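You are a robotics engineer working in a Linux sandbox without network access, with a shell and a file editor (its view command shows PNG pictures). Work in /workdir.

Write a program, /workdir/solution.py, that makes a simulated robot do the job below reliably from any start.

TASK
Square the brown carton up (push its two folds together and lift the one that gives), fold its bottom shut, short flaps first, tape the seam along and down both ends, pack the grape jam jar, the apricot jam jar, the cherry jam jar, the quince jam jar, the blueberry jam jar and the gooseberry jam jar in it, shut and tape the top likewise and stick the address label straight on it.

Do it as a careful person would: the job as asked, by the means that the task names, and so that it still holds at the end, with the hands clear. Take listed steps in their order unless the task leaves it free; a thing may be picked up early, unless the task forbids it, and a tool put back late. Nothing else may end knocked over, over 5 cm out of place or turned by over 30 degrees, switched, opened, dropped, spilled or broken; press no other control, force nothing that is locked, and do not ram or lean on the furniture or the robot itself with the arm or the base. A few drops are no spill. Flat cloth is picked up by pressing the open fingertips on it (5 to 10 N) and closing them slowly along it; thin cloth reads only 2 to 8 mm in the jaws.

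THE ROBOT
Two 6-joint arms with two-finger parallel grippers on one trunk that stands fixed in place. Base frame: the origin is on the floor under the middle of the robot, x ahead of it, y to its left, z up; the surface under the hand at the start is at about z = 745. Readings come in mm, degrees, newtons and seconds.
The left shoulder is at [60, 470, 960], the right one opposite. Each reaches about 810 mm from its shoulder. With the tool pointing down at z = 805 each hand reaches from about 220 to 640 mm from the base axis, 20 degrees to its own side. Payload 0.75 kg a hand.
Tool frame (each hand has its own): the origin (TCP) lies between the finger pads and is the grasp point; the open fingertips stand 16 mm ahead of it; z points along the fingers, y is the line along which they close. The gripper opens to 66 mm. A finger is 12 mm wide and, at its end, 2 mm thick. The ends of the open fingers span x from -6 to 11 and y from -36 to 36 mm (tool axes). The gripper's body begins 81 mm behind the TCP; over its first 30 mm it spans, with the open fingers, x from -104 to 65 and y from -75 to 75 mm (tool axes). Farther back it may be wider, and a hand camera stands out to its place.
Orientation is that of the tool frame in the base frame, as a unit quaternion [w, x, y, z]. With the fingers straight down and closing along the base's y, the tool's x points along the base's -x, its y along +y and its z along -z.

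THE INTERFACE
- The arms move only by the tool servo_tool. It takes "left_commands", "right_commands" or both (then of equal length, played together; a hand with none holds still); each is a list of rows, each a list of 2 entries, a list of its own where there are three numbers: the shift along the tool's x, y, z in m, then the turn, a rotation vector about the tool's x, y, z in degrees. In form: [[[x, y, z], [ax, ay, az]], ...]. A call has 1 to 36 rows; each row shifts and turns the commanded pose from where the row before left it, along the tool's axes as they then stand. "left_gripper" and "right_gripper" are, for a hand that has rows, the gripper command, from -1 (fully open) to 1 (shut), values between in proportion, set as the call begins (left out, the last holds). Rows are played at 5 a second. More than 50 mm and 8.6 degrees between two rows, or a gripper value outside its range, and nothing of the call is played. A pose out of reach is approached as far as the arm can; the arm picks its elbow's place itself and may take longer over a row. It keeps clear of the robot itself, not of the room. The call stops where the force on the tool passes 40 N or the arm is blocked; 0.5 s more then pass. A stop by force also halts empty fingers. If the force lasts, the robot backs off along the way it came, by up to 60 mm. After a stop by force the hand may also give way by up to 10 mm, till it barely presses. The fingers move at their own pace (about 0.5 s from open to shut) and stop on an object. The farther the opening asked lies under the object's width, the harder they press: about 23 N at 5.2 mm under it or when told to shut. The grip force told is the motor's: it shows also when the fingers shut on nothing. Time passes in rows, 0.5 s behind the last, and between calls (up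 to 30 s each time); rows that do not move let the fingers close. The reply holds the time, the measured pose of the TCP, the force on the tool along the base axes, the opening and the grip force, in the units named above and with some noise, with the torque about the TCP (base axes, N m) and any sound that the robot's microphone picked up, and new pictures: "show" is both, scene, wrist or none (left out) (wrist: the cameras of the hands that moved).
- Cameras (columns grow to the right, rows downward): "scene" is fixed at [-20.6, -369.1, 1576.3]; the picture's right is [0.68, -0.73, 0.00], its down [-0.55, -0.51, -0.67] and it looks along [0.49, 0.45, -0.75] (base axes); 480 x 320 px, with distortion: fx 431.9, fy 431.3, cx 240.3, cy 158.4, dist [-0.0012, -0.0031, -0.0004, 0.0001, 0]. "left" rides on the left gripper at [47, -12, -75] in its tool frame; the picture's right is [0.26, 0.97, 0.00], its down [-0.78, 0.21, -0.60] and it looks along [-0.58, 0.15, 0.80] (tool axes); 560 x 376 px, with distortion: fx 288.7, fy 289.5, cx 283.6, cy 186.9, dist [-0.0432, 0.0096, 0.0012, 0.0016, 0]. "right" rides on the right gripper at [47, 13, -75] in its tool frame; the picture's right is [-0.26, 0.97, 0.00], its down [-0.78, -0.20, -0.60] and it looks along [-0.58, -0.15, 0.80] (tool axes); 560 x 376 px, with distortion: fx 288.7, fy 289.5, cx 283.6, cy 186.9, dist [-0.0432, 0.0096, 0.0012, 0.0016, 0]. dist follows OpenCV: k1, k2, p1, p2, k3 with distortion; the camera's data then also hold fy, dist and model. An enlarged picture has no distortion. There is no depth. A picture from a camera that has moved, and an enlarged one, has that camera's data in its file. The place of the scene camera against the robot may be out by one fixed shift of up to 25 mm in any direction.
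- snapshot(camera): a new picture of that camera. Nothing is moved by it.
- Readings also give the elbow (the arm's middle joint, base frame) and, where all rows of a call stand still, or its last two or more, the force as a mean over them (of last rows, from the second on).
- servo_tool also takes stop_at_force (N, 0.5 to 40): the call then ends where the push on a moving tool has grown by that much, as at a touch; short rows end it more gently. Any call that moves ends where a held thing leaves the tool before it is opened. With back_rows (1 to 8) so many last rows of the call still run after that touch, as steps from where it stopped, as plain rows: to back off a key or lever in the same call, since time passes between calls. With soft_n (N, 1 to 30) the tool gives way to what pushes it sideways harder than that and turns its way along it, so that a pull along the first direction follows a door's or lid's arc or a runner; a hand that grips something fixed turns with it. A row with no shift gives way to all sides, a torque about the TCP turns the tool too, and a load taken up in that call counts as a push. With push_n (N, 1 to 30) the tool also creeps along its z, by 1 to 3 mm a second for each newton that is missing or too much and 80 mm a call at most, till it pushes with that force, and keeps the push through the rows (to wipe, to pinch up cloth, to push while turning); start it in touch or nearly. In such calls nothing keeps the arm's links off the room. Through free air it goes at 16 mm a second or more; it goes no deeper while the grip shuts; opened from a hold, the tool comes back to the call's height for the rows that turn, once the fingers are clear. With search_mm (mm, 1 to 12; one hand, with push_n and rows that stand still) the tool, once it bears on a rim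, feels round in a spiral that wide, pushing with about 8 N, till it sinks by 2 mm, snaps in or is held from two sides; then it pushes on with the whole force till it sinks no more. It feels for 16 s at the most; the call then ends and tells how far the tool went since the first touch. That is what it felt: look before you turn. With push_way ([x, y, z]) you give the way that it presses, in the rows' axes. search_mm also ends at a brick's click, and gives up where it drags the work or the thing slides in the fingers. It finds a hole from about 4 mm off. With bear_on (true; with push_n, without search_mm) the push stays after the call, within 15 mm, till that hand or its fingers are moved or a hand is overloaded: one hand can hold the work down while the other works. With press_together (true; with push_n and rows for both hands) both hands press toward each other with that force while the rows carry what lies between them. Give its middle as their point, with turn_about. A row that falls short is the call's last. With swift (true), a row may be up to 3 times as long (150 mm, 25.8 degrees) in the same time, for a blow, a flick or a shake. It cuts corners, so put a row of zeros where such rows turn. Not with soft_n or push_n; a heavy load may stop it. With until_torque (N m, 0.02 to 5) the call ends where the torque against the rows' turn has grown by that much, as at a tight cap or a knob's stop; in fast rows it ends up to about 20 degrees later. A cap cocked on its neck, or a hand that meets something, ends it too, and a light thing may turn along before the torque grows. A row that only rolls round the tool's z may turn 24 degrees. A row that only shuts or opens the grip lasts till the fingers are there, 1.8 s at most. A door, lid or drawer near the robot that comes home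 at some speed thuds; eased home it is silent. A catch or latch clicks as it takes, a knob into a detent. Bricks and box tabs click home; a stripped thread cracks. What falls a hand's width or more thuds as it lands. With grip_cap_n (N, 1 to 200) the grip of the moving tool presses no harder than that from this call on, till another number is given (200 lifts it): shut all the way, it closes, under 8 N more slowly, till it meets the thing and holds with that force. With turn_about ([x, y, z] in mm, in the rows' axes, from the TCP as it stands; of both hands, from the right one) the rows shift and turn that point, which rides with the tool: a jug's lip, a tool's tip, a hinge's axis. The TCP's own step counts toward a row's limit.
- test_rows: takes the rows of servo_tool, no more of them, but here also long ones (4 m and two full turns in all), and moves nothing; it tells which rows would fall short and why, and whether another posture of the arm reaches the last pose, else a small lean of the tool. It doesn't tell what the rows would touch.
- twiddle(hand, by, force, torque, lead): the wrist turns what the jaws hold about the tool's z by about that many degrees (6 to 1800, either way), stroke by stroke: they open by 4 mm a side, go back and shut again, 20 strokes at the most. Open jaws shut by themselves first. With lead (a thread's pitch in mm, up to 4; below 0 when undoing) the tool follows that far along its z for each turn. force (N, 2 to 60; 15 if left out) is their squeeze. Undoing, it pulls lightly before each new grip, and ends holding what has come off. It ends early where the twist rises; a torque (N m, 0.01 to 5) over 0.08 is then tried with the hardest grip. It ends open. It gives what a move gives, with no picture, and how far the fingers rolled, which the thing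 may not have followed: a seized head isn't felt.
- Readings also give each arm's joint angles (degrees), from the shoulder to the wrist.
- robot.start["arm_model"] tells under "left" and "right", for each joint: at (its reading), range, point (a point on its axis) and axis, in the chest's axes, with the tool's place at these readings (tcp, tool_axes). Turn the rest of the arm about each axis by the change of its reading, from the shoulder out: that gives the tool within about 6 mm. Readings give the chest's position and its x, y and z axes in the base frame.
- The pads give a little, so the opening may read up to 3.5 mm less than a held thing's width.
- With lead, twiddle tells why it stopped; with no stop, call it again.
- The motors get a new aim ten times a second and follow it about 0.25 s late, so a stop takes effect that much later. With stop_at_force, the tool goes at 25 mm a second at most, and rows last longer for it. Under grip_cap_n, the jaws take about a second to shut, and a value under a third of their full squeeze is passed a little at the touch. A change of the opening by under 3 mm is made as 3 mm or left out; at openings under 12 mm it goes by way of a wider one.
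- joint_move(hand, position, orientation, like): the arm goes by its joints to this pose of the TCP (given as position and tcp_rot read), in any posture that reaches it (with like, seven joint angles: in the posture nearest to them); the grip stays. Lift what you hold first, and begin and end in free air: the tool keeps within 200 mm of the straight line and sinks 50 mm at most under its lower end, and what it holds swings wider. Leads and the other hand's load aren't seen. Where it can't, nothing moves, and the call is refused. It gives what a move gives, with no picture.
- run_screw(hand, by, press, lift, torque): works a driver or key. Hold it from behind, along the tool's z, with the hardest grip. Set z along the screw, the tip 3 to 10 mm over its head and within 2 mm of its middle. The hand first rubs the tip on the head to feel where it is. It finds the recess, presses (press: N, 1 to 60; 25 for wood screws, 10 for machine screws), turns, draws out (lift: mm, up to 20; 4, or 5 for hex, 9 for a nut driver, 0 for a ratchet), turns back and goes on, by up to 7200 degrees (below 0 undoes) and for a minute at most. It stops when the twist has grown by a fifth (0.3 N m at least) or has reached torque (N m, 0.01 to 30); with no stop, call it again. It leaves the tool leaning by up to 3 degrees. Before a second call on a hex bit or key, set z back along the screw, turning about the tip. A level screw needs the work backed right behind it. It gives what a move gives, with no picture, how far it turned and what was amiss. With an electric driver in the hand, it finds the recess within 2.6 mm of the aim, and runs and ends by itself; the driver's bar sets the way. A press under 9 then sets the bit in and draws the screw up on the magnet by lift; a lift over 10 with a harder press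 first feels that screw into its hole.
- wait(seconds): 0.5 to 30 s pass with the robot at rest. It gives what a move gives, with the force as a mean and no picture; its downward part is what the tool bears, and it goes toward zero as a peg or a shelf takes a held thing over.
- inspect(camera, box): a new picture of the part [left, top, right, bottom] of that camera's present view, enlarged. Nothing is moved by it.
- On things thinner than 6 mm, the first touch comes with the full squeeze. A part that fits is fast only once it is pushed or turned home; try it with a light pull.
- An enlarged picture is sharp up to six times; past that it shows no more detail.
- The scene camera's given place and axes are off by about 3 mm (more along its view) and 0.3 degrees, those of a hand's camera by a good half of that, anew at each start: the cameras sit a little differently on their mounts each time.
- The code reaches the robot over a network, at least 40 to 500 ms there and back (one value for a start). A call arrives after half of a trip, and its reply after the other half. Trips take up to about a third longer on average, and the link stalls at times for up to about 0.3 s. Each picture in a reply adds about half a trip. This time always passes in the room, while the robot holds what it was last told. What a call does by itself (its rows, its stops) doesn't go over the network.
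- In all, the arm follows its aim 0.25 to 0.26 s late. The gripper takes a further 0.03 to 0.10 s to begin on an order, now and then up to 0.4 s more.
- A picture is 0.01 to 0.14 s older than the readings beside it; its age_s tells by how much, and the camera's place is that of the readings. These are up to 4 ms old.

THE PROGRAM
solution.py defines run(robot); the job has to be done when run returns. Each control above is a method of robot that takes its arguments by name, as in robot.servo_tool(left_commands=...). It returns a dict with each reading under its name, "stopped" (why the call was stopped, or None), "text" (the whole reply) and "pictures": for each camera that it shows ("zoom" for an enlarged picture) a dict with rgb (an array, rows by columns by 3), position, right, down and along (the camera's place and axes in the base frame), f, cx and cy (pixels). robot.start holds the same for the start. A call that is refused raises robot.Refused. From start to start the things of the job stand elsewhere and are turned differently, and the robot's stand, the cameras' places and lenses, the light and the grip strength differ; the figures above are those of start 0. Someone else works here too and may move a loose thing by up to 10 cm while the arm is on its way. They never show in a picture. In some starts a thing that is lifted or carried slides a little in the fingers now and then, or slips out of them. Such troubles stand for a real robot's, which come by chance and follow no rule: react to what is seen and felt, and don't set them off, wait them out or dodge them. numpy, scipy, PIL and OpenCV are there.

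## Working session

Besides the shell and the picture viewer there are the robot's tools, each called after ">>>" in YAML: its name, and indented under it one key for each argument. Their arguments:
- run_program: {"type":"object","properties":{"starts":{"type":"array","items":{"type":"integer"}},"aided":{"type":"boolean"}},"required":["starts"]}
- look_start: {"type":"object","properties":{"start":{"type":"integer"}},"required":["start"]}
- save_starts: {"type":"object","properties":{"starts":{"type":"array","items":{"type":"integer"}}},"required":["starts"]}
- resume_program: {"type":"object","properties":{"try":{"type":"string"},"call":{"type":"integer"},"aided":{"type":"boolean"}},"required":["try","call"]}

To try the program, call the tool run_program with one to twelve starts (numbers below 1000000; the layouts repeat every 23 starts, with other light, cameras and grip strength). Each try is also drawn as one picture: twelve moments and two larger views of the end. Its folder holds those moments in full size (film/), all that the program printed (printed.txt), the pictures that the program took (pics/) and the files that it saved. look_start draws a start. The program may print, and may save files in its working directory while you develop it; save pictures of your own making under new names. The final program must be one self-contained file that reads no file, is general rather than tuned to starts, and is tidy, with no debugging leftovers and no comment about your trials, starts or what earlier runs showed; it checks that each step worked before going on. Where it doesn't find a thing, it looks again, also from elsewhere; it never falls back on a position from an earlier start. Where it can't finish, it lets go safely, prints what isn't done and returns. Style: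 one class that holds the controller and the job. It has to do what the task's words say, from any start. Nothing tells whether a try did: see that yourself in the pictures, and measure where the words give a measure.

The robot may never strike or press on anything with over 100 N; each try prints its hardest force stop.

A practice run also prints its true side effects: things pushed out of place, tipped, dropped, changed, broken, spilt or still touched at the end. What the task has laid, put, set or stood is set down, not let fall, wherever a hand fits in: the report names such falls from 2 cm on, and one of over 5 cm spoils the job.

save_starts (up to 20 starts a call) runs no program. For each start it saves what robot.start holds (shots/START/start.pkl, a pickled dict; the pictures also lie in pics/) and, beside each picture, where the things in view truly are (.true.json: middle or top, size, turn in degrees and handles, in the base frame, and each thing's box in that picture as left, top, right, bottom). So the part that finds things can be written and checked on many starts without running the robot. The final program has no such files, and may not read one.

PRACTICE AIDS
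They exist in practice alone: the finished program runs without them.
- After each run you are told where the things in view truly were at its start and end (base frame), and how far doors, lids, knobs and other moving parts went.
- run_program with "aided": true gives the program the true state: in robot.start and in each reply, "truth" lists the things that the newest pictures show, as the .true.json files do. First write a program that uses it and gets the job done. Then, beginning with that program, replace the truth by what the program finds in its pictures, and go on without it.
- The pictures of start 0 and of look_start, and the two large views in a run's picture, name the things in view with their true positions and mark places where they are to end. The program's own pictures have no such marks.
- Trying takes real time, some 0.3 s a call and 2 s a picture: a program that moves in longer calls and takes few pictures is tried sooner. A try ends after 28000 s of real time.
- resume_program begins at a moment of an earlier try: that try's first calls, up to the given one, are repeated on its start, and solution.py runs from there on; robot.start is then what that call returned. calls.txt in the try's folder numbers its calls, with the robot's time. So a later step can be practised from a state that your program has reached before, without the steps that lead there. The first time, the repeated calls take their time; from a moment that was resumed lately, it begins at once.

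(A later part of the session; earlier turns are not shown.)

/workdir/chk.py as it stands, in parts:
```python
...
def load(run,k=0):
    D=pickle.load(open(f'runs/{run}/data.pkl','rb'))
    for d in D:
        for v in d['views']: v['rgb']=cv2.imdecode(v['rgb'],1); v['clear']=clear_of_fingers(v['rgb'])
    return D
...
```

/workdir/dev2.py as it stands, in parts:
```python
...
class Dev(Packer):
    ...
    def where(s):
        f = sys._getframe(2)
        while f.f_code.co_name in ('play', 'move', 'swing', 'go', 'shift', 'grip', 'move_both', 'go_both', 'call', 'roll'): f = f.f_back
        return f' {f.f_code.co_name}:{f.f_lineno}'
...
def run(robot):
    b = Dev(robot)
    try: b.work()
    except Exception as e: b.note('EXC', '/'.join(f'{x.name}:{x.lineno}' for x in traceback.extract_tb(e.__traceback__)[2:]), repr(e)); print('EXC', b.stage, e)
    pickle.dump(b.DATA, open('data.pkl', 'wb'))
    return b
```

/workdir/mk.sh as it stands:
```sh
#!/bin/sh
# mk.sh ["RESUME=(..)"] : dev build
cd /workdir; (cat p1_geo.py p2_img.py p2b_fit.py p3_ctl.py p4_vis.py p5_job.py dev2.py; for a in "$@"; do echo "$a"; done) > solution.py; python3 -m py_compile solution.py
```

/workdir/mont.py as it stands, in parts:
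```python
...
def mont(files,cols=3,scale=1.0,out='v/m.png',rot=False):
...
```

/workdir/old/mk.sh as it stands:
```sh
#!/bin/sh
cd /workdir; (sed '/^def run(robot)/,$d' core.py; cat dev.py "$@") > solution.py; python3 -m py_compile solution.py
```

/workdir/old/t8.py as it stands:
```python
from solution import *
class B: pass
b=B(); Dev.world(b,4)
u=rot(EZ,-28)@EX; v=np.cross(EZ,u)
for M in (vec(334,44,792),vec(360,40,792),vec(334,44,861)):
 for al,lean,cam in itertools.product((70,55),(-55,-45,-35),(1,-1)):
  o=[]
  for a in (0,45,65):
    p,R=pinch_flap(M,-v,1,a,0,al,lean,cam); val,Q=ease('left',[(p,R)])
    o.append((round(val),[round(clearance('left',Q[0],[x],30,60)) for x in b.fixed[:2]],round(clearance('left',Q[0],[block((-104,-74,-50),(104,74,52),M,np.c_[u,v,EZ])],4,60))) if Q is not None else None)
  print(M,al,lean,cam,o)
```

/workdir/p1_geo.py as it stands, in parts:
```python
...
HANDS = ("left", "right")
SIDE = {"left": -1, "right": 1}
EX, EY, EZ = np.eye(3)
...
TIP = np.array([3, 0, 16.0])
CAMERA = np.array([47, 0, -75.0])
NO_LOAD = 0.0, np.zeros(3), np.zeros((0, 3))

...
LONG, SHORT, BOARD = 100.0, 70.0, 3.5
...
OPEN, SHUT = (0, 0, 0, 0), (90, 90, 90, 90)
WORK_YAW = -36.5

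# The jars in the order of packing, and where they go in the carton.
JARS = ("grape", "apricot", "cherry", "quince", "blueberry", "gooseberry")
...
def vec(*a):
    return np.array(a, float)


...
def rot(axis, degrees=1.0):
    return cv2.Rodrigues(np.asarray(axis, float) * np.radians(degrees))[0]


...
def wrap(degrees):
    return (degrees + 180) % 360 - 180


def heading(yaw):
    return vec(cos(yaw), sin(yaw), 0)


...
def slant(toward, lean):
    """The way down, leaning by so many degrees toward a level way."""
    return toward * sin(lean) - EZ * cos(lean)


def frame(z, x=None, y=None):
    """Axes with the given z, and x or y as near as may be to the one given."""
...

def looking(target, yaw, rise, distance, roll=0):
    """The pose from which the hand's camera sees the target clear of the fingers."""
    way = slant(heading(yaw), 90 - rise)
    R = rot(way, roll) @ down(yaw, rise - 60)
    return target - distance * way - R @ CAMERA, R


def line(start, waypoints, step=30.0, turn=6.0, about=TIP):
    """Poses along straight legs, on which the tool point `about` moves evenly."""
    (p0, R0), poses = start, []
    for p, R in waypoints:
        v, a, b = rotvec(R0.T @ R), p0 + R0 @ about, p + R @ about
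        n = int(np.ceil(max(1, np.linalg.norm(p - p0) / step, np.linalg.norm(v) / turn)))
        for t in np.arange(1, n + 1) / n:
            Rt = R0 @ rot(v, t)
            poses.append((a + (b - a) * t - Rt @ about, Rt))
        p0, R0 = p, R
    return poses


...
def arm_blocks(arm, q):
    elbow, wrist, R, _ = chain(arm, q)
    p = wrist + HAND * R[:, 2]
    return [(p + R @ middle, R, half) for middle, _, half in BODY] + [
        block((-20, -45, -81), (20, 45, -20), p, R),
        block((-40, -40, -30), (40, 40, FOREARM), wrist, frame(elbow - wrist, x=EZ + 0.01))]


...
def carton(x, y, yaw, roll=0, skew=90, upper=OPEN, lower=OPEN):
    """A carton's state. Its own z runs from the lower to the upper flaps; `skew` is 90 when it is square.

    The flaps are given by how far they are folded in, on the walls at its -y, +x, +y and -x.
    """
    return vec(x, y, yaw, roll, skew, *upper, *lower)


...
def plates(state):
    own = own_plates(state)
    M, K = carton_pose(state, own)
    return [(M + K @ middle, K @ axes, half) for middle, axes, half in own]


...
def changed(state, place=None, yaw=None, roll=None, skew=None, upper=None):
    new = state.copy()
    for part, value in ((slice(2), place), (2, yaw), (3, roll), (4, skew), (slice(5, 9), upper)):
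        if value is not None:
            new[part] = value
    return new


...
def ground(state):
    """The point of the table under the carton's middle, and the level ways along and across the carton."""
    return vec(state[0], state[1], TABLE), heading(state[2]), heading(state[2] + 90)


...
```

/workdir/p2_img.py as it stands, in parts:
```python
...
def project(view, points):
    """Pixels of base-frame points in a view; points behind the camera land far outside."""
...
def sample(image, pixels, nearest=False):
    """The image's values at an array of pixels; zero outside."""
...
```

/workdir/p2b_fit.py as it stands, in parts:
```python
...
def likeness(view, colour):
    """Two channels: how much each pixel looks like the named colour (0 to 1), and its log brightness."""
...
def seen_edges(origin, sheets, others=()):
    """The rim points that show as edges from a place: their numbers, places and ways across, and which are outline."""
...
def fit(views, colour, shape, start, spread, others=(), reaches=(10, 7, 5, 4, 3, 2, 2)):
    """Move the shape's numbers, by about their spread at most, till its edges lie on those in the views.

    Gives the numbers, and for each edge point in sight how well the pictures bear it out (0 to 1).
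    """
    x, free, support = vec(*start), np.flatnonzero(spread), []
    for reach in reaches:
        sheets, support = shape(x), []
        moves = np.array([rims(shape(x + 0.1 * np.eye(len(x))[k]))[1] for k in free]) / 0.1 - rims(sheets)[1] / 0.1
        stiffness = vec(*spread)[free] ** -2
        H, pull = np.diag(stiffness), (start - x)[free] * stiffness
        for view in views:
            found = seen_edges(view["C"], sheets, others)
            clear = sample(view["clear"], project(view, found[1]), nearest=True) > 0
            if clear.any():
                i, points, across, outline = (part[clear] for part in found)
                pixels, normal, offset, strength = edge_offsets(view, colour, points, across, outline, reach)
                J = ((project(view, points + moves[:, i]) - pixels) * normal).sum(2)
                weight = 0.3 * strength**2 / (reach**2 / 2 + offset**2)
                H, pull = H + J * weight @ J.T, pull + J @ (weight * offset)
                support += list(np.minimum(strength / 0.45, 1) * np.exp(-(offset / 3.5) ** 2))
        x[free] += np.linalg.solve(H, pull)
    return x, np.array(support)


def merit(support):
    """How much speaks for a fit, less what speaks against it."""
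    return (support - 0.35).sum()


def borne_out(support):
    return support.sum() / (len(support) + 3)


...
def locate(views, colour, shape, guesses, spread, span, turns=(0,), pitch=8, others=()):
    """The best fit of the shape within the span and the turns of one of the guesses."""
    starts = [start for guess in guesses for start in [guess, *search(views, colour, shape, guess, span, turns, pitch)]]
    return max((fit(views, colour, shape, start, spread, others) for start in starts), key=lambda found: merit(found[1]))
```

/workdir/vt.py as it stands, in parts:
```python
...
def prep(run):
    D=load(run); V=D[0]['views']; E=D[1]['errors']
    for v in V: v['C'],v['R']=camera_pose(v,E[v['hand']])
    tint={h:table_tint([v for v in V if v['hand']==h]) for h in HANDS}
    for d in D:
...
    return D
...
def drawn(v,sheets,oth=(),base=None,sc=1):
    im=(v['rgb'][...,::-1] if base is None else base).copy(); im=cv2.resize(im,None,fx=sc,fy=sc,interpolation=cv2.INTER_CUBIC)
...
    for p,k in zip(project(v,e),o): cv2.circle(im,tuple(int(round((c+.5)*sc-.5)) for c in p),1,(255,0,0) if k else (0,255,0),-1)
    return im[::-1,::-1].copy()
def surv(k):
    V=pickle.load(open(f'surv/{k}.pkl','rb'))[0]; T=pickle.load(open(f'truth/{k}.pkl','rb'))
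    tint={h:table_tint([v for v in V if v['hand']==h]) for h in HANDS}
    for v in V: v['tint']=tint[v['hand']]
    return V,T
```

```bash
cd /workdir && cat dev2.py; cat vt.py; cat t8.py; cat lg.sh; cat chk.py
```

```text
import pickle, traceback, copy, time, os, sys
np.set_printoptions(precision=1, suppress=True, linewidth=250)
WALLS = ('front', 'right', 'back', 'left')
def short(t): return t['name'].replace('brown carton ', '').replace(' jam jar', '')
def true_tube(T):
    """middle, axes (u, n, w) and skew from truth parts"""
    def res(x):
        K = rot(x[3:6]); u, n, w = K.T; s = u*cos(x[6]) + n*sin(x[6]); A = x[:3] - 100*u - 70*s
        P = [A, A+200*u, A+200*u+140*s, A+140*s, A]; o = []
        for k, name in enumerate(WALLS):
            d = unit(P[k+1]-P[k]); m = np.cross(w, d); c = (P[k]+P[k+1])/2 - 1.75*m
            t = T.get('brown carton' if k == 0 else name+' wall')
            if t: o += list(c - t['centre'])
            if t and k: o += list(30*(w - t['axis'])) + [2*((180-x[6] if k == 2 else x[6]) - t['now'])]
            for e, sg in (('bottom', 1), ('top', -1)):
                t = T.get(f'{name} {e} flap')
                if t:
                    pv = c + sg*HINGE[k % 2]*w
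                    o += list(pv - t['pivot']) + list(.5*(pv + 35.5*(sg*w*cos(t['now']) + m*sin(t['now'])) - t['centre'])) + list(30*(-sg*d - t['axis']))
        return np.array(o)
    if len(res(np.zeros(7))) < 15: return None
    for v in ([90,0,0], [0,0,0], [180,0,0], [-90,0,0], [0,0,120], [0,170,0], [60,60,60]):
        s = least_squares(res, np.r_[350, 0, 800, v, 60], max_nfev=60)
        if np.sqrt(np.mean(s.fun**2)) < 1.5: return s.x[:3], rot(s.x[3:6]), s.x[6]
def true_state(T, guess):
    fit = true_tube(T)
    if fit is None: return None
    M, K, th = fit; G = rot(EZ, guess[2]) @ rot(EX, guess[3]); out = []
    for S, order, flip in (((1,1,1), (0,1,2,3), 0), ((-1,-1,1), (2,3,0,1), 0), ((1,-1,-1), (2,1,0,3), 1), ((-1,1,-1), (0,3,2,1), 1)):
        A = K*S; yaw = yaw_of(A[:, 0]); roll = np.degrees(np.arctan2(A[2, 1], A[2, 2]))
        fl = [T.get(f'{WALLS[k]} {e} flap', {}).get('now', guess[5+4*i+j]) for i, e in enumerate(('top', 'bottom') if flip else ('bottom', 'top')) for j, k in enumerate(order)]
        out.append((np.trace(G.T @ A), vec(*M[:2], guess[2]+wrap(yaw-guess[2]), roll, 180-th if flip else th, *fl), M[2], np.degrees(np.arcsin(A[2, 0]))))
    return max(out, key=lambda o: o[0])[1:]
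def fmt(s): return ' '.join(f'{x:.0f}' for x in s[:2]) + ' y%.1f r%.0f k%.1f [' % tuple(s[2:5]) + ' '.join(f'{x:.0f}' for x in s[5:9]) + '|' + ' '.join(f'{x:.0f}' for x in s[9:]) + ']'
class Dev(Packer):
    SKIP = ('robot', 'last', 'f', 'LOG', 'ST', 'n', 'DATA', 'fresh', 't0')
    def __init__(s, robot):
        s.f = open('log.txt', 'w'); s.LOG = []; s.ST = {}; s.n = 0; s.T = {}; s.fresh = {}; s.DATA = []; s.stage = ''; s.quiet = 0; s.t0 = time.time()
        s.dry = getattr(robot, 'dry', False) is True
        super().__init__(robot); s.absorb(robot.start)
        if 'RESUME' in globals() and not s.dry:
            s.n, S = pickle.load(open('/workdir/runs/'+RESUME[0]+'/st.pkl', 'rb'))[RESUME[1]]; s.__dict__.update(S)
    def absorb(s, r):
        if r.get('truth') is not None and r.get('pictures'):
            s.fresh = {short(t): t for t in r['truth']}; s.T.update(s.fresh)
    def mark(s, name):
        s.ST[name] = (s.n, copy.deepcopy({k: v for k, v in s.__dict__.items() if k not in s.SKIP and not callable(v)}))
        pickle.dump(s.ST, open('st.pkl', 'wb')); s.note('MARK', name, 'call', s.n, 't%.0f' % s.last['t'], 'cpu%.0f' % time.process_time())
    def note(s, *a):
        if str(a[0]) != 'choose' or not s.quiet: print(*a, file=s.f, flush=True)
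    def opening(s, *a):
        s.quiet += 1; r = super().opening(*a); s.quiet -= 1; return r
    def choose(s, *a, **k):
        s.quiet += 1; r = super().choose(*a, **k); s.quiet -= 1; return r
    def plan(s, hand, *a, **k):
        maker, value = s.choose(hand, *a, **k)
        if value < 8: s.note('  PLAN', hand, sys._getframe(1).f_code.co_name, round(value), [x for x in maker.args if np.ndim(x) == 0])
        if value < -8: raise RuntimeError(f"the {hand} hand has no room")
        return maker
    def call(s, tool, **a):
        r = super().call(tool, **a); s.n += 1; s.absorb(r)
        if tool in ('servo_tool', 'joint_move') and not s.dry:
            hands = [h for h in HANDS if h+'_commands' in a or a.get('hand') == h]
            o = f"{s.n} {sys._getframe(1).f_code.co_name[0]}{s.where()}"
            for h in hands: o += f" |{h[0]} {s.measured(h)[0].round()} e{s.lag(h).round(1)} F{np.array(r[h+'_ft_force']).round()} w{r[h+'_gripper_width']:.0f}"
            if r.get('stopped'): o += ' STOP ' + r['stopped'][:130]
            if 'out of reach' in r['text']: o += ' TEXT ' + r['text'][r['text'].find('out of reach')-20:][:260].replace('\n', ' ')
            if r.get('heard'): o += ' HEARD ' + str(r['heard'])
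            s.note('.' + ' '.join(o.replace('. ', ' ').replace('.]', ']').replace('-0 ', '0 ').replace('-0]', '0]').split()).replace('[ ', '['))
        return r
    def where(s):
        f = sys._getframe(2)
        while f.f_code.co_name in ('play', 'move', 'swing', 'go', 'shift', 'grip', 'move_both', 'go_both', 'call', 'roll'): f = f.f_back
        return f' {f.f_code.co_name}:{f.f_lineno}'
    def view(s, hand):
        if s.dry: return {'hand': hand}
        v = super().view(hand); v['truth'] = s.fresh; v['n'] = s.n; v['arms'] = {h: (s.arm[h], s.read_joints(h)+s.errors[h][:6], s.last[h+'_gripper_width']) for h in HANDS}
        return v
    def scene(s):
        s.call('snapshot', camera='scene'); return s.fresh
    def keep(s, kind, views, **k):
        s.DATA.append(dict(kind=kind, stage=s.stage, n=s.n, views=[{**v, 'rgb': cv2.imencode('.png', v['rgb'])[1], 'clear': None} for v in views], things=copy.deepcopy(s.things), **k))
    def truth_of(s, views):
        T = {}
        for v in views: T.update(v['truth'])
        return T
    def true_box(s, views, guesses):
        T = {**s.scene(), **s.truth_of(views)}
        out = [(true_state(T, g), g) for g in guesses]
        if out[0][0] is None: return None
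        return min(out, key=lambda o: abs(o[0][0]-o[1])[2:].sum())[0][0]
    def track(s, views, guesses):
        if s.dry: s.box = guesses[0]; return
        true = s.true_box(views, guesses)
        s.keep('carton', views, guesses=list(guesses), true=true, by=sys._getframe(1).f_code.co_name)
        if true is None: s.note('  NO TRUTH'); s.box = guesses[0]; return
        s.note('  BOX', fmt(true), ' guess', fmt(guesses[0]) if abs(true-guesses[0]).max() > 2 else 'same')
        s.box = true.copy(); s.box[3] = 90*round(true[3]/90)
    def note_state(s):
        if s.dry: return
        t = true_state(s.scene(), s.box); s.note('  state', 'none' if t is None else fmt(t[0]) + ' z%.0f p%.0f' % (t[1]-TABLE, t[2]))
    def truth_things(s):
        T = s.T; f = lambda t: (vec(*t['centre'][:2], TABLE), rot(EZ, t['yaw']))
        s.things = {}
        for k, name in (('feeder', 'label feeder'), ('board', 'jam jar board')):
            a, b, c = T[name]['size']; s.things[k] = [block((-a/2, -b/2, 0), (a/2, b/2, c), *f(T[name]))]
        s.true_label(); s.things['feeder'].append(block((-57, -38, -4), (57, 38, 0), s.label[0], rot(EZ, yaw_of(s.label[1]))))
        t = T.get('jam parcel leaflet', dict(centre=[720, 0], yaw=-90)); A = rot(EZ, t['yaw']+90)
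        s.things['leaflet'] = [block((0, -210, 0), (20, 210, 282), vec(*t['centre'][:2], TABLE) - 96*A[:, 0], A @ rot(EY, 20))]
        for n in JARS: s.true_jar(n)
        s.true_gun(); s.gun_home = s.gun
    def true_label(s):
        t = s.T['address label']; s.label = vec(*t['centre'][:2], LABEL_LEVEL), heading(t['yaw']+90)
    def true_jar(s, n):
        s.jars[n] = vec(*s.T[n]['centre'][:2]); s.things[n] = [block((-23, -23, 0), (23, 23, 67), vec(*s.jars[n], TABLE))]
    def true_gun(s):
        t = s.T['red tape gun']; s.lay_gun(vec(*t['handles'][0][:2], GUN_LEVEL), rot(EZ, t['yaw']))
    def find_things(s):
        views = s.survey()
        if not s.dry:
            s.keep('survey', views); marks = common_marks(views); s.calibrate(views, *marks)
        s.truth_things(); s.box = s.true_flat()
        if not s.dry:
            s.calibrate(views, *marks, s.fixed('gun', 'leaflet')[1:] + plates(s.box)); s.keep('calibrated', [], errors=copy.deepcopy(s.errors), true=dict(s.T))
        s.find_carton()
    def true_flat(s):
        t = s.T['inside']; c = vec(*t['top']) + rot(EZ, t['yaw']) @ vec(70, 42, 0)
        return carton(c[0], c[1], t['yaw'], 90, 2)
    def find_gun(s):
        v = s.look('right', s.gun[0] + s.gun[1] @ vec(90, 10, 0), yaw_of(s.gun[1][:, 0]) + vec(0, 20, -20), (75, 66), (300, 330))
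        if not s.dry: s.keep('gun', [v], guess=s.gun, true=s.T['red tape gun']); s.true_gun()
    def confirm_gun(s):
        v = s.view('right')
        if not s.dry: s.keep('gun_near', [v], guess=s.gun, true=s.T['red tape gun'])
    def see_grasp(s):
        v = s.view('right')
        if s.dry: s.grasp = vec(47.5, -1, -7), down(0, -36.5)
        else:
            g = s.T['red tape gun']; p, R = s.measured('right'); H = (vec(*g['handles'][0])-p) @ R; C = (vec(*g['centre'])-p) @ R; d = s.grasp[1] @ (C-H)
            droop = np.degrees(np.arctan2(-d[2], d[0])); gR = down(0, -34-droop); s.grasp = -gR @ H, gR; s.note('  droop', round(droop, 1), s.grasp[0], d)
            s.keep('grasp', [v], true=g, grasp=s.grasp, pose=(p, R))
        s.carry_gun()
    def note_gun(s):
        if s.dry: return
        v = s.view('left'); s.keep('held', [v], true=s.fresh.get('red tape gun'), grasp=s.grasp, pose=s.measured('right'), box=s.box)
    def note_roller(s, top, u):
        if s.dry: return
        g = s.scene().get('red tape gun')
        if not g: return
        H, C = vec(*g['handles'][0]), vec(*g['centre']); p, R = s.measured('right'); Z = R @ s.grasp[1].T @ EZ; d = unit(C-H); Z = unit(Z-d*(d@Z))
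        X = rot(Z, -10.4) @ d; P = C + 141.5*X - 51*np.cross(Z, X); A = np.c_[u, np.cross(EZ, u), EZ]; P0 = p + R @ s.grasp[1].T @ (ROLLER - s.grasp[0])
        t = true_state(s.fresh, s.box); T = top if t is None else vec(*t[0][:2], t[1]+50.25)
        s.note('    roller', ((P-T) @ A).round(), 'vs model', ((P-P0) @ A).round(), 'box', ((T-top) @ A).round())
    def find_jar(s, name):
        if not s.dry: s.true_jar(name)
    def confirm_jar(s, name):
        v = s.view('left')
        if not s.dry: s.keep('jar', [v], name=name, guess=s.jars[name], true=s.T[name]); s.true_jar(name)
    def note_jars(s):
        v = s.view('left')
        if s.dry: return
        M, u, w = s.upright(); s.keep('packed', [v], box=s.box)
        s.note('  jars', *[f"{n[:3]}{((vec(*t['centre'])-vec(*M[:2], TABLE)) @ np.c_[u, w, EZ]).round().astype(int).tolist()}t{t['tilt']}" for n, t in s.fresh.items() if n in JARS and n not in s.things])
    def find_label(s):
        v = s.look('right', s.label[0], yaw_of(s.label[1]) + vec(20, 0, 40), (70, 60), (240, 280))
        if not s.dry: s.keep('label', [v], guess=s.label, true=s.T['address label']); s.true_label()
    def confirm_label(s):
        v = s.view('right')
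        if not s.dry: s.keep('label_near', [v], guess=s.label, true=s.T['address label'])
    def note_label(s):
        if s.dry: return
        v = [s.view(h) for h in HANDS]; s.scene(); L = s.T['address label']; M, u, w = s.upright(); s.keep('label_held', v, true=L, box=s.box)
        s.note('  label', ((vec(*L['centre'])-M) @ np.c_[u, w, EZ]).round(), 'yaw', round(wrap(L['yaw']+90-s.box[2])), 'tilt', L['tilt'], L['foot_top_z'])
    def work(s):
        steps = s.steps(); first = 0; extra = []
        if 'RESUME' in globals() and not s.dry:
            first = RESUME[1]
            if isinstance(first, str): extra = [('tape', s.tape_end)]; first = 6 if first == 'shut1' else 17
        for k, (name, step) in [(-1, e) for e in extra] + list(enumerate(steps))[first:]:
            s.stage = name; s.note('==', k, name); s.mark(k)
            if k >= globals().get('UNTIL', 99): return
            step()
        for h in HANDS: s.park(h)
        s.note('DONE')
def run(robot):
    b = Dev(robot)
    try: b.work()
    except Exception as e: b.note('EXC', '/'.join(f'{x.name}:{x.lineno}' for x in traceback.extract_tb(e.__traceback__)[2:]), repr(e)); print('EXC', b.stage, e)
    pickle.dump(b.DATA, open('data.pkl', 'wb'))
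    return b
"""vision test helpers"""
from chk import *; from mont import mont
import time
def prep(run):
    D=load(run); V=D[0]['views']; E=D[1]['errors']
    for v in V: v['C'],v['R']=camera_pose(v,E[v['hand']])
    tint={h:table_tint([v for v in V if v['hand']==h]) for h in HANDS}
    for d in D:
        for v in d['views']: v['tint']=tint[v['hand']]
    return D
def others(d):
    A=d['views'][0]['arms']; return [PLATFORM][:0]+[b for n,bl in d['things'].items() if n!='leaflet' for b in bl]+[b for h in HANDS for b in arm_blocks(*A[h][:2])[:4]+arm_blocks(*A[h][:2])[5:]]
def drawn(v,sheets,oth=(),base=None,sc=1):
    im=(v['rgb'][...,::-1] if base is None else base).copy(); im=cv2.resize(im,None,fx=sc,fy=sc,interpolation=cv2.INTER_CUBIC)
    i,e,a,o=seen_edges(v['C'],sheets,list(oth))
    for p,k in zip(project(v,e),o): cv2.circle(im,tuple(int(round((c+.5)*sc-.5)) for c in p),1,(255,0,0) if k else (0,255,0),-1)
    return im[::-1,::-1].copy()
def surv(k):
    V=pickle.load(open(f'surv/{k}.pkl','rb'))[0]; T=pickle.load(open(f'truth/{k}.pkl','rb'))
    tint={h:table_tint([v for v in V if v['hand']==h]) for h in HANDS}
    for v in V: v['tint']=tint[v['hand']]
    return V,T
from vt import *
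from multiprocessing import Pool
def one(k):
    V,T=surv(k); t0=time.time(); o=[k]; J=[]; E=[]; S=[]
    for n in JARS:
        x,s=locate(V,n,lid_shape,[vec(440,330,0)],(10,10,0),290); J.append(x[:2]); E.append(x[:2]-T[n]['centre'][:2]); S.append(borne_out(s))
    m=np.median(E,0); o+=['jars',m.round(),abs(E-m).max(1).round().astype(int),'%.2f'%min(S)]
    J=np.array(J); yaw=yaw_of(np.linalg.svd(J-J.mean(0))[2][0]); x,s=fit(V,'card',board_shape,vec(*J.mean(0),yaw),(10,10,5)); b=T['jam jar board']
    o+=['board',(x[:2]-b['centre'][:2]).round(),round(wrap(2*(x[2]-b['yaw']-90))/2),'%.2f'%borne_out(s)]
    R=[v for v in V if v['hand']=='right']
    x,s=locate(R,'red',gun_shape,[vec(330,-450,0)],(10,10,8),200,range(-40,41,8)); g=T['red tape gun']
    o+=['gun',(x-(*g['handles'][0][:2],g['yaw'])).round(),'%.2f'%borne_out(s)]
    x,s=locate(R,'white',label_shape,[vec(480,-260,0)],(10,10,8),200,range(-60,61,10)); g=T['address label']
    o+=['label',(x-(*g['centre'][:2],g['yaw']+90)).round(),'%.2f'%borne_out(s)]
    x,s=locate(V,'white',leaflet_shape,[vec(630,0,0)],(20,20,8),120,range(-24,25,6),15); g=T.get('jam parcel leaflet')
    o+=['leaf',(x-(*(g['centre'][:2]-96*heading(g['yaw']+90)[:2]),g['yaw']+90)).round() if g else ('abs',*x.round().astype(int).tolist()),'%.2f'%borne_out(s),'%.0fs'%(time.time()-t0)]
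    return ' '.join(' '.join(map(str,o)).replace('.]',']').replace('. ',' ').split()).replace('[ ','[')
if __name__=='__main__':
    with Pool(2) as p:
        for r in p.imap(one,[int(a) for a in sys.argv[1:]] or range(23)): print(r)
#!/bin/sh
# lg.sh run [from-pattern] [to-pattern]: log without the swings
sed -n "/${2:-^}/,/${3:-^NEVER}/p" /workdir/runs/$1*/log.txt | grep -vE '^\.[0-9]+ s |^MARK|guess same| park:' | grep -vE "${X:-^NEVER}" | sed 's/-0 /0 /g; s/-0|/0|/g; s/-0]/0]/g; s/\[0 0 0 0|0 0 0 0\]//g' | cut -c1-${C:-170}
import sys,pickle; from solution import *
def load(run,k=0):
    D=pickle.load(open(f'runs/{run}/data.pkl','rb'))
    for d in D:
        for v in d['views']: v['rgb']=cv2.imdecode(v['rgb'],1); v['clear']=clear_of_fingers(v['rgb'])
    return D
if __name__=='__main__':
  D=load(sys.argv[1]); V=D[0]['views']; E=D[1]['errors']
  F=[(k,f) for k,f in enumerate(map(table_features,V)) if f]
  P=[]
  for a,one in F:
    for b,other in F:
      if b<a:
        for r in matched_rays(one,other):
            (C1,R1),(C2,R2)=[camera_pose(V[k],E[V[k]['hand']]) for k in (a,b)]
            w1,w2=unit(R1@r[0]),unit(R2@r[1]); t=np.linalg.lstsq(np.c_[w1,-w2],C2-C1,rcond=None)[0]
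            if w1@w2<.95: P.append((C1+t[0]*w1+C2+t[1]*w2)/2)
  P=np.array(P); print(len(P))
  for y in range(-700,700,100):
    print(y,[('%d:%.1f'%(len(q),np.median(q[:,2])-745) if len(q)>3 else '-') for x in range(200,700,100) for q in [P[(abs(P[:,0]-x-50)<50)&(abs(P[:,1]-y-50)<50)]]])
```

```bash
cd /workdir && cat mont.py && cat > t9.py <<'E'
from vt import *
D=prep('115_start3'); ims=[]
for kind in ('gun','gun_near','grasp','held','jar','packed','label','label_near','label_held'):
    d=[d for d in D if d['kind']==kind]; d=d[-1] if kind=='packed' else d[0]
    ims.append(d['views'][-1]['rgb'][::-1,::-1,::-1].copy())
mont(ims,3,0.9)
E
python3 t9.py
```

```text
import cv2,numpy as np,sys,os,glob
def mont(files,cols=3,scale=1.0,out='v/m.png',rot=False):
    ims=[]
    for f in files:
        im=cv2.imread(f) if isinstance(f,str) else f
        if rot: im=np.ascontiguousarray(im[::-1,::-1])
        if scale!=1: im=cv2.resize(im,None,fx=scale,fy=scale,interpolation=cv2.INTER_CUBIC if scale>1 else cv2.INTER_AREA)
        if isinstance(f,str): cv2.putText(im,os.path.basename(f)[:-4],(3,16),0,0.55,(255,255,0),2)
        ims.append(im)
    H=max(i.shape[0] for i in ims);W=max(i.shape[1] for i in ims)
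    rows=(len(ims)+cols-1)//cols
    M=np.zeros((rows*H,cols*W,3),np.uint8)
    for k,im in enumerate(ims): M[k//cols*H:k//cols*H+im.shape[0],k%cols*W:k%cols*W+im.shape[1]]=im
    cv2.imwrite(out,M)
if __name__=='__main__':
    mont(sys.argv[4:],int(sys.argv[2]),float(sys.argv[3]),sys.argv[1])
```

View /workdir/v/m.png

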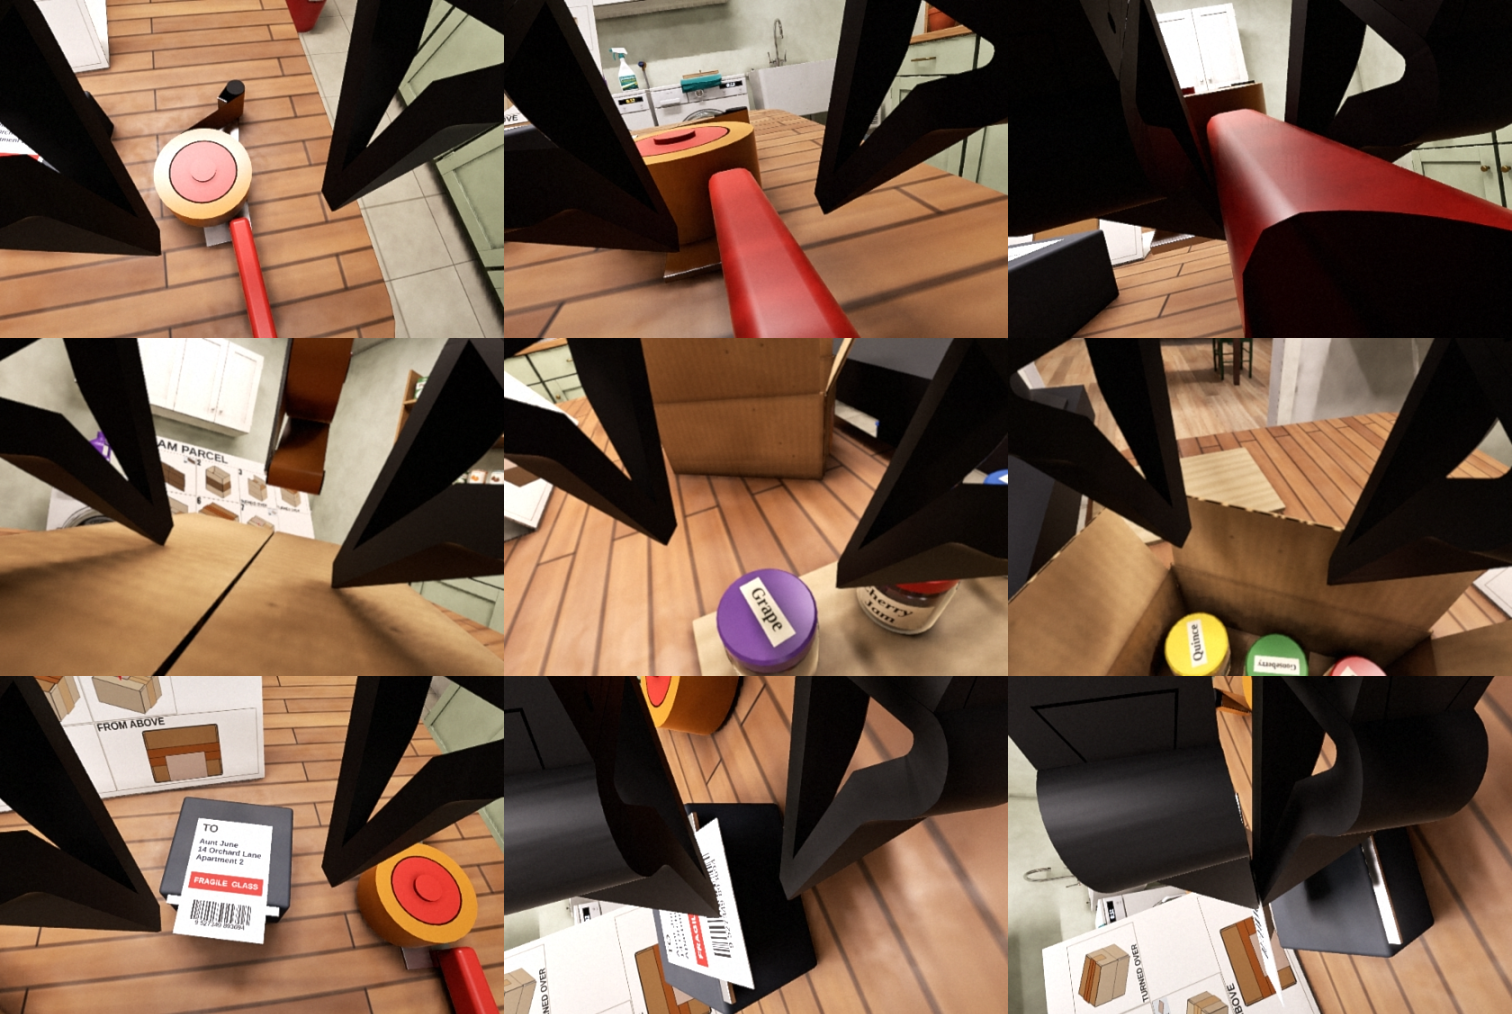

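```bash
cd /workdir && python3 - <<'E'
import pickle
for k in (0,5,9):
    T=pickle.load(open(f'truth/{k}.pkl','rb'))
    for n in ('label feeder','jam jar board','red tape gun','address label'):
        t=T[n]; print(k,n,t['centre'],t['size'],t['yaw'],t.get('handles'))
E
python3 - <<'E'
import re
s=open('/workdir/p2b_fit.py').read()
s=s.replace('''found = seen_edges(view["C"], sheets, others)
            clear''','''found = seen_edges(view["C"], sheets, [*others, *view["arm"]])
            clear''')
s+='''


def fit_carton(views, guesses, others, span=110, turns=(0, -8, 8, -16, 16)):
    """The carton's state that suits the views best, near one of the guesses or with other flaps and another skew."""
    found = locate(views, "card", plates, guesses, CARTON_SPREAD, span, turns, others=others)
    for k, values in ((4, range(5, 140, 15)), *[(k, range(-30, 106, 15)) for k in (5, 6, 7, 8)]):
        one = np.arange(13) == k
        trials = [fit(views, "card", plates, np.where(one, value, found[0]), one * 12, others, (7, 4, 2))
                  for value in values]
        other = fit(views, "card", plates, max(trials, key=lambda trial: merit(trial[1]))[0], CARTON_SPREAD, others)
        if merit(other[1]) > merit(found[1]) + 2:
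            found = other
    return found


def slots_in(views, flat):
    """How much darker than the card beside them the places are where the flat's upper side should have its slots."""
    middle, u, v = ground(flat)
    across, along = np.arange(-11, 12) + SHORT - LONG, np.arange(58, 110, 4)
    depths = []
    for view, side in product(views, (-1, 1)):
        pixels = project(view, middle + 2 * BOARD * EZ + across[:, None, None] * u + side * along[:, None] * v)
        if sample(view["clear"], pixels, nearest=True).all():
            light = sample(likeness(view, "card"), pixels)[..., 1].mean(1)
            depths.append((np.minimum(light[:-8], light[8:]) - light[4:-4]).max())
    return np.mean(depths or 0)
'''
open('/workdir/p2b_fit.py','w').write(s)
s=open('/workdir/p1_geo.py').read()
s=s.replace('''WORK_YAW = -36.5
''','''WORK_YAW = -36.5
CARTON_SPREAD = np.array([15, 15, 8, 0, 10, 12, 12, 12, 12, 2, 2, 2, 2])
''')
a=s.index('def looking('); b=s.index('def line(')
s=s[:a]+'''def looking(hand, target, yaw, rise, distance):
    """The pose from which the hand's camera sees the target between the open fingers."""
    way, camera = slant(heading(yaw), 90 - rise), vec(47, 12.5 * SIDE[hand], -75)
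    R = frame(way, y=heading(yaw + 90)) @ frame(6 * EZ - camera, y=EY).T
    return target - distance * way - R @ camera, R


'''+s[b:]
s=s.replace('CAMERA = np.array([47, 0, -75.0])\n','')
open('/workdir/p1_geo.py','w').write(s)
s=open('/workdir/vt.py').read()
s=s.replace('''        for v in d['views']: v['tint']=tint[v['hand']]
''','''        for v in d['views']: v['tint']=tint[v['hand']]; v['arm']=arm_blocks(*v['arms'][HANDS[v['hand']=='left']][:2])
''').replace('''    for v in V: v['tint']=tint[v['hand']]
    return V,T''','''    for v in V: v['tint']=tint[v['hand']]; v['arm']=[]
    return V,T''')
open('/workdir/vt.py','w').write(s)
E
./mk.sh; cat > t10.py <<'E'
from vt import *
from multiprocessing import Pool
def one(k):
    V,T=surv(k); t0=time.time(); t=T['inside']; c=vec(*t['top'])+rot(EZ,t['yaw'])@vec(70,42,0)
    W=[V[i] for i in (2,5,6,7,11,14,15,16)]
    x,s=locate(W,'card',plates,[carton(400,0,0,90,2)],CARTON_SPREAD*(np.arange(13)<3),170,range(-90,90,8),10)
    y=changed(x,yaw=wrap(x[2]+180)); 
    if abs(wrap(x[2]-t['yaw']))>90: x,y=y,x
    return '%d %s %.1f sup %.2f slots %.2f vs %.2f  %.0fs'%(k,(x[:2]-c[:2]).round(),wrap(x[2]-t['yaw']),borne_out(s),slots_in(V,x),slots_in(V,y),time.time()-t0)
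if __name__=='__main__':
    with Pool(2) as p:
        for r in p.imap(one,[int(a) for a in sys.argv[1:]] or range(23)): print(r)
E
OMP_NUM_THREADS=1 python3 t10.py
```

```text
0 label feeder [515.0, -284.0, 782.0] [120.0, 118.0, 75.0] -91.0 None
0 jam jar board [412.0, 316.0, 750.0] [180.0, 270.0, 10.0] -167.0 None
0 red tape gun [381.0, -466.0, 774.0] [307.0, 125.0, 58.0] -11.0 [[286.0, -465.0, 774.0]]
0 address label [489.0, -284.0, 820.0] [76.0, 114.0, 0.0] -91.0 None
5 label feeder [433.0, -301.0, 782.0] [120.0, 118.0, 75.0] -122.0 None
5 jam jar board [343.0, 227.0, 750.0] [180.0, 270.0, 10.0] -71.0 None
5 red tape gun [347.0, -492.0, 774.0] [307.0, 125.0, 58.0] -1.0 [[253.0, -508.0, 774.0]]
5 address label [411.0, -288.0, 820.0] [76.0, 114.0, 0.0] -122.0 None
9 label feeder [483.0, -227.0, 782.0] [120.0, 118.0, 75.0] -81.0 None
9 jam jar board [453.0, 393.0, 750.0] [180.0, 270.0, 10.0] -125.0 None
9 red tape gun [355.0, -435.0, 774.0] [307.0, 125.0, 58.0] 16.0 [[269.0, -477.0, 774.0]]
9 address label [457.0, -231.0, 820.0] [76.0, 114.0, 0.0] -81.0 None
0 [-1. -5.] 0.2 sup 0.54 slots 0.66 vs 0.01  4s
1 [-2.  3.] 0.2 sup 0.89 slots 0.73 vs 0.01  4s
2 [2. 0.] 0.4 sup 0.87 slots 0.69 vs 0.01  3s
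3 [-3.  2.] 0.2 sup 0.73 slots 0.77 vs 0.01  4s
4 [0. 3.] -0.2 sup 0.64 slots 0.71 vs 0.01  4s
5 [1. 1.] -0.3 sup 0.75 slots 0.73 vs 0.01  4s
6 [ 3. -4.] -1.1 sup 0.73 slots 0.78 vs 0.01  4s
7 [2. 0.] -0.9 sup 0.64 slots 0.69 vs 0.00  4s
8 [-3. -1.] 0.1 sup 0.65 slots 0.90 vs 0.01  4s
9 [-3. -1.] -0.4 sup 0.78 slots 0.75 vs 0.01  4s
10 [ 7. 10.] -0.1 sup 0.58 slots 0.68 vs 0.01  4s
11 [-0.  6.] 1.1 sup 0.78 slots 0.80 vs 0.01  4s
12 [-1.  1.] -0.2 sup 0.90 slots 0.82 vs 0.01  4s
13 [7. 0.] 0.1 sup 0.79 slots 0.88 vs 0.01  4s
14 [1. 4.] 0.1 sup 0.84 slots 0.80 vs 0.01  4s
15 [-3.  4.] 1.2 sup 0.67 slots 0.65 vs 0.01  4s
16 [ 0. -2.] -0.8 sup 0.82 slots 0.94 vs 0.01  4s
17 [ 6. -3.] -0.9 sup 0.82 slots 0.72 vs 0.01  4s
18 [-5. -1.] 0.0 sup 0.67 slots 1.05 vs 0.01  4s
19 [-5.  3.] -0.2 sup 0.64 slots 0.68 vs 0.01  4s
20 [4. 6.] 0.9 sup 0.85 slots 0.73 vs 0.01  4s
21 [5. 3.] 0.4 sup 0.82 slots 0.61 vs 0.00  4s
22 [1. 3.] 0.3 sup 0.89 slots 0.77 vs 0.01  4s
```

```bash
cd /workdir && cat > t11.py <<'E'
from vt import *
from multiprocessing import Pool
def one(run):
    D=prep(run); out=[]; rng=np.random.default_rng(1)
    for i,d in enumerate(D):
        if d['kind']!='carton' or d['true'] is None or d['by']!='find_carton': continue
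        oth=[b for n,bl in d['things'].items() if n!='leaflet' for b in bl]; t=d['true']; t0=time.time()
        x,s=fit_carton(d['views'],d['guesses'],oth); dt=time.time()-t0
        g=d['guesses'][0].copy(); a=rng.uniform(0,360); g[:2]+=95*heading(a)[:2]; g[2]+=rng.uniform(-15,15)
        if g[4]>10: g[5+rng.integers(4)]=rng.uniform(0,90)
        y,r=fit_carton(d['views'],[g],oth)
        e=lambda x:' '.join('%.0f'%v for v in (x-t)[[0,1,2,4,5,6,7,8]]).replace('-0','0')
        out.append(f"{run[-1]}:{i} {d['stage'][:12]} [{e(x)}] {borne_out(s):.2f} {dt:.0f}s"+('' if abs(x-y).max()<3 else f" moved: [{e(y)}] {borne_out(r):.2f}"))
    return '\n'.join(out)
if __name__=='__main__':
    with Pool(2) as p:
        for r in p.imap(one,sys.argv[1:]): print(r)
E
OMP_NUM_THREADS=1 python3 t11.py 115_start3 115_start9 115_start0
```

```text
3:2 finding the  [1 -1 0 -1 0 -3 2 1] 0.91 1s
3:5 opening the  [1 -1 0 0 3 2 -3 -2] 0.86 1s
3:7 standing it  [-2 -8 0 -4 -2 -2 -1 6] 0.81 1s moved: [1 0 -1 -1 1 3 -1 1] 0.85
3:9 squaring it [1 -3 0 -1 1 -1 0 3] 0.87 1s
3:11 placing it [2 0 -1 2 2 1 -3 1] 0.86 1s
3:13 placing it [2 0 -1 2 1 -3 -2 1] 0.85 1s moved: [2 -1 -1 2 1 -3 2 2] 0.85
3:14 shutting and [2 0 -1 2 1 -3 -2 1] 0.85 1s
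3:16 shutting and [2 1 -1 2 -4 3 3 0] 0.85 1s
3:18 shutting and [2 1 -1 2 0 2 2 1] 0.85 2s
3:20 shutting and [2 1 -1 2 -1 0 2 -1] 0.89 1s
3:22 shutting and [2 1 0 1 -2 -2 15 0] 0.82 1s moved: [2 0 0 1 2 -2 -22 -86] 0.76
3:27 shutting and [2 -1 -1 1 -7 -3 -6 -1] 0.87 1s
3:29 laying it on [1 -1 -1 -1 -2 -1 0 2] 0.83 1s
3:31 turning it o [1 -1 0 1 1 0 0 -1] 0.83 1s
3:33 spreading it [0 0 -1 0 1 0 0 2] 0.84 1s
3:52 shutting and [0 -1 -1 0 1 1 -1 -1] 0.82 1s moved: [0 -1 -1 0 -2 1 -1 0] 0.81
3:54 shutting and [1 -1 -1 1 0 1 0 -1] 0.77 1s
3:56 shutting and [0 0 -1 1 1 0 0 1] 0.80 1s
3:58 shutting and [0 0 -1 0 2 2 0 1] 0.82 1s
3:60 shutting and [1 0 0 1 1 0 -22 2] 0.81 1s moved: [1 0 0 2 2 0 15 -27] 0.85
3:65 shutting and [1 0 0 1 -6 0 -3 3] 0.86 1s moved: [1 0 0 1 -2 0 6 2] 0.79
9:2 finding the  [-5 -3 -1 1 1 0 4 0] 0.71 1s moved: [-6 -2 -1 1 0 -1 7 -2] 0.71
9:4 opening the  [-4 -3 -1 0 2 0 3 -1] 0.75 2s
9:6 opening the  [-4 -3 0 -3 -2 -4 4 1] 0.72 2s
9:9 opening the  [-3 -3 0 -1 -1 3 -4 -2] 0.69 2s moved: [-4 -3 -1 -1 29 2 -3 0] 0.69
9:11 standing it  [-6 -7 0 -4 -2 -8 -1 4] 0.79 1s moved: [-6 -8 0 -4 -2 -2 -1 5] 0.76
9:13 squaring it [-4 -3 0 0 0 1 1 0] 0.84 1s
9:15 squaring it [-4 -2 0 -1 -1 0 1 0] 0.82 1s
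9:17 placing it [-1 -2 -1 2 1 1 1 -2] 0.85 1s moved: [-1 -2 0 1 1 1 2 -5] 0.83
9:19 placing it [-2 -2 -1 2 2 1 1 -2] 0.83 1s
9:20 shutting and [-1 -2 -1 2 1 1 1 -4] 0.83 1s
9:22 shutting and [-2 -2 -1 1 0 2 2 -1] 0.81 2s
9:24 shutting and [-1 -2 -1 1 0 2 2 1] 0.81 2s
9:26 shutting and [-2 -2 -1 2 0 1 1 1] 0.79 1s
9:28 shutting and [-3 -3 0 1 -1 -5 15 0] 0.73 1s
9:33 shutting and [-3 -3 -1 1 -59 -5 3 -4] 0.69 1s moved: [-3 -2 -1 1 -59 -6 -58 -8] 0.66
9:35 laying it on [-3 -1 0 0 0 0 0 2] 0.73 2s moved: [-2 0 -1 1 -1 0 4 2] 0.73
9:37 turning it o [-2 -3 0 1 1 0 0 -1] 0.82 1s
9:39 spreading it [-4 -2 0 0 0 1 -2 0] 0.81 1s
0:2 finding the  [0 -3 2 1 7 4 14 2] 0.55 1s moved: [2 -4 1 2 2 1 12 -8] 0.54
0:5 opening the  [2 -3 0 0 -1 0 0 -4] 0.66 1s moved: [1 -2 0 0 -1 -3 3 1] 0.67
0:7 standing it  [-4 -11 -1 -4 -3 -7 -1 7] 0.78 1s
0:9 squaring it [0 -2 -1 -2 -2 -1 3 1] 0.81 1s
0:11 placing it [3 -4 -2 2 1 -1 2 1] 0.81 1s
0:13 placing it [2 -5 -1 2 0 -2 2 1] 0.84 1s
0:15 placing it [2 -5 -1 2 0 -1 2 1] 0.84 1s moved: [0 -4 0 2 0 2 3 0] 0.83
0:16 shutting and [2 -5 -1 2 0 -1 2 1] 0.84 1s
0:18 shutting and [1 -4 -1 1 2 4 0 0] 0.82 1s
0:20 shutting and [1 -4 0 1 3 4 0 1] 0.81 2s
0:22 shutting and [0 -3 -1 0 3 1 0 -1] 0.84 1s moved: [0 -4 0 0 3 0 -4 0] 0.83
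0:24 shutting and [2 -4 0 1 -2 -6 -59 -1] 0.73 1s
0:29 shutting and [3 -3 -1 2 -66 -8 -57 -6] 0.68 1s
0:31 laying it on [3 -4 -1 -2 -3 -1 3 1] 0.73 2s
0:33 turning it o [0 -2 -1 1 1 -2 -4 1] 0.83 1s
0:35 spreading it [0 -2 -1 0 2 0 -3 -1] 0.84 1s
```

```bash
cd /workdir && cat > t12.py <<'E'
from vt import *
ims=[]
for a in sys.argv[1:]:
    r,i=a.split(':'); d=prep('115_start'+r)[int(i)]; oth=[b for n,bl in d['things'].items() if n!='leaflet' for b in bl]
    x,s=fit_carton(d['views'],d['guesses'],oth); y,q=fit(d['views'],'card',plates,d['guesses'][0],CARTON_SPREAD,oth); print(a,round(merit(s)),len(s),round(merit(q)),len(q),y[5:9].round(),d['true'][5:9])
    for v in d['views']: ims.append(drawn(v,plates(x),oth+v['arm'])[40:330,100:460])
mont(ims,4,1.1)
E
python3 t12.py 9:33 0:29 0:24 3:60 3:7
```

```text
9:33 147 434 139 373 [91. 88. 90. 88.] [90.3 89.9 90.3 89.9]
0:29 143 431 130 337 [85. 86. 80. 87.] [90.3 90.  90.3 90. ]
0:24 74 190 65 142 [90. 88. 90. 90.] [90.3 90.  90.3 90. ]
3:60 82 171 79 143 [90. 90. 90. 90.] [90.3 90.  90.3 90. ]
3:7 181 388 27 363 [ 1. -2.  6.  0.] [ 1.2 -1.4 -1.3  0. ]
```

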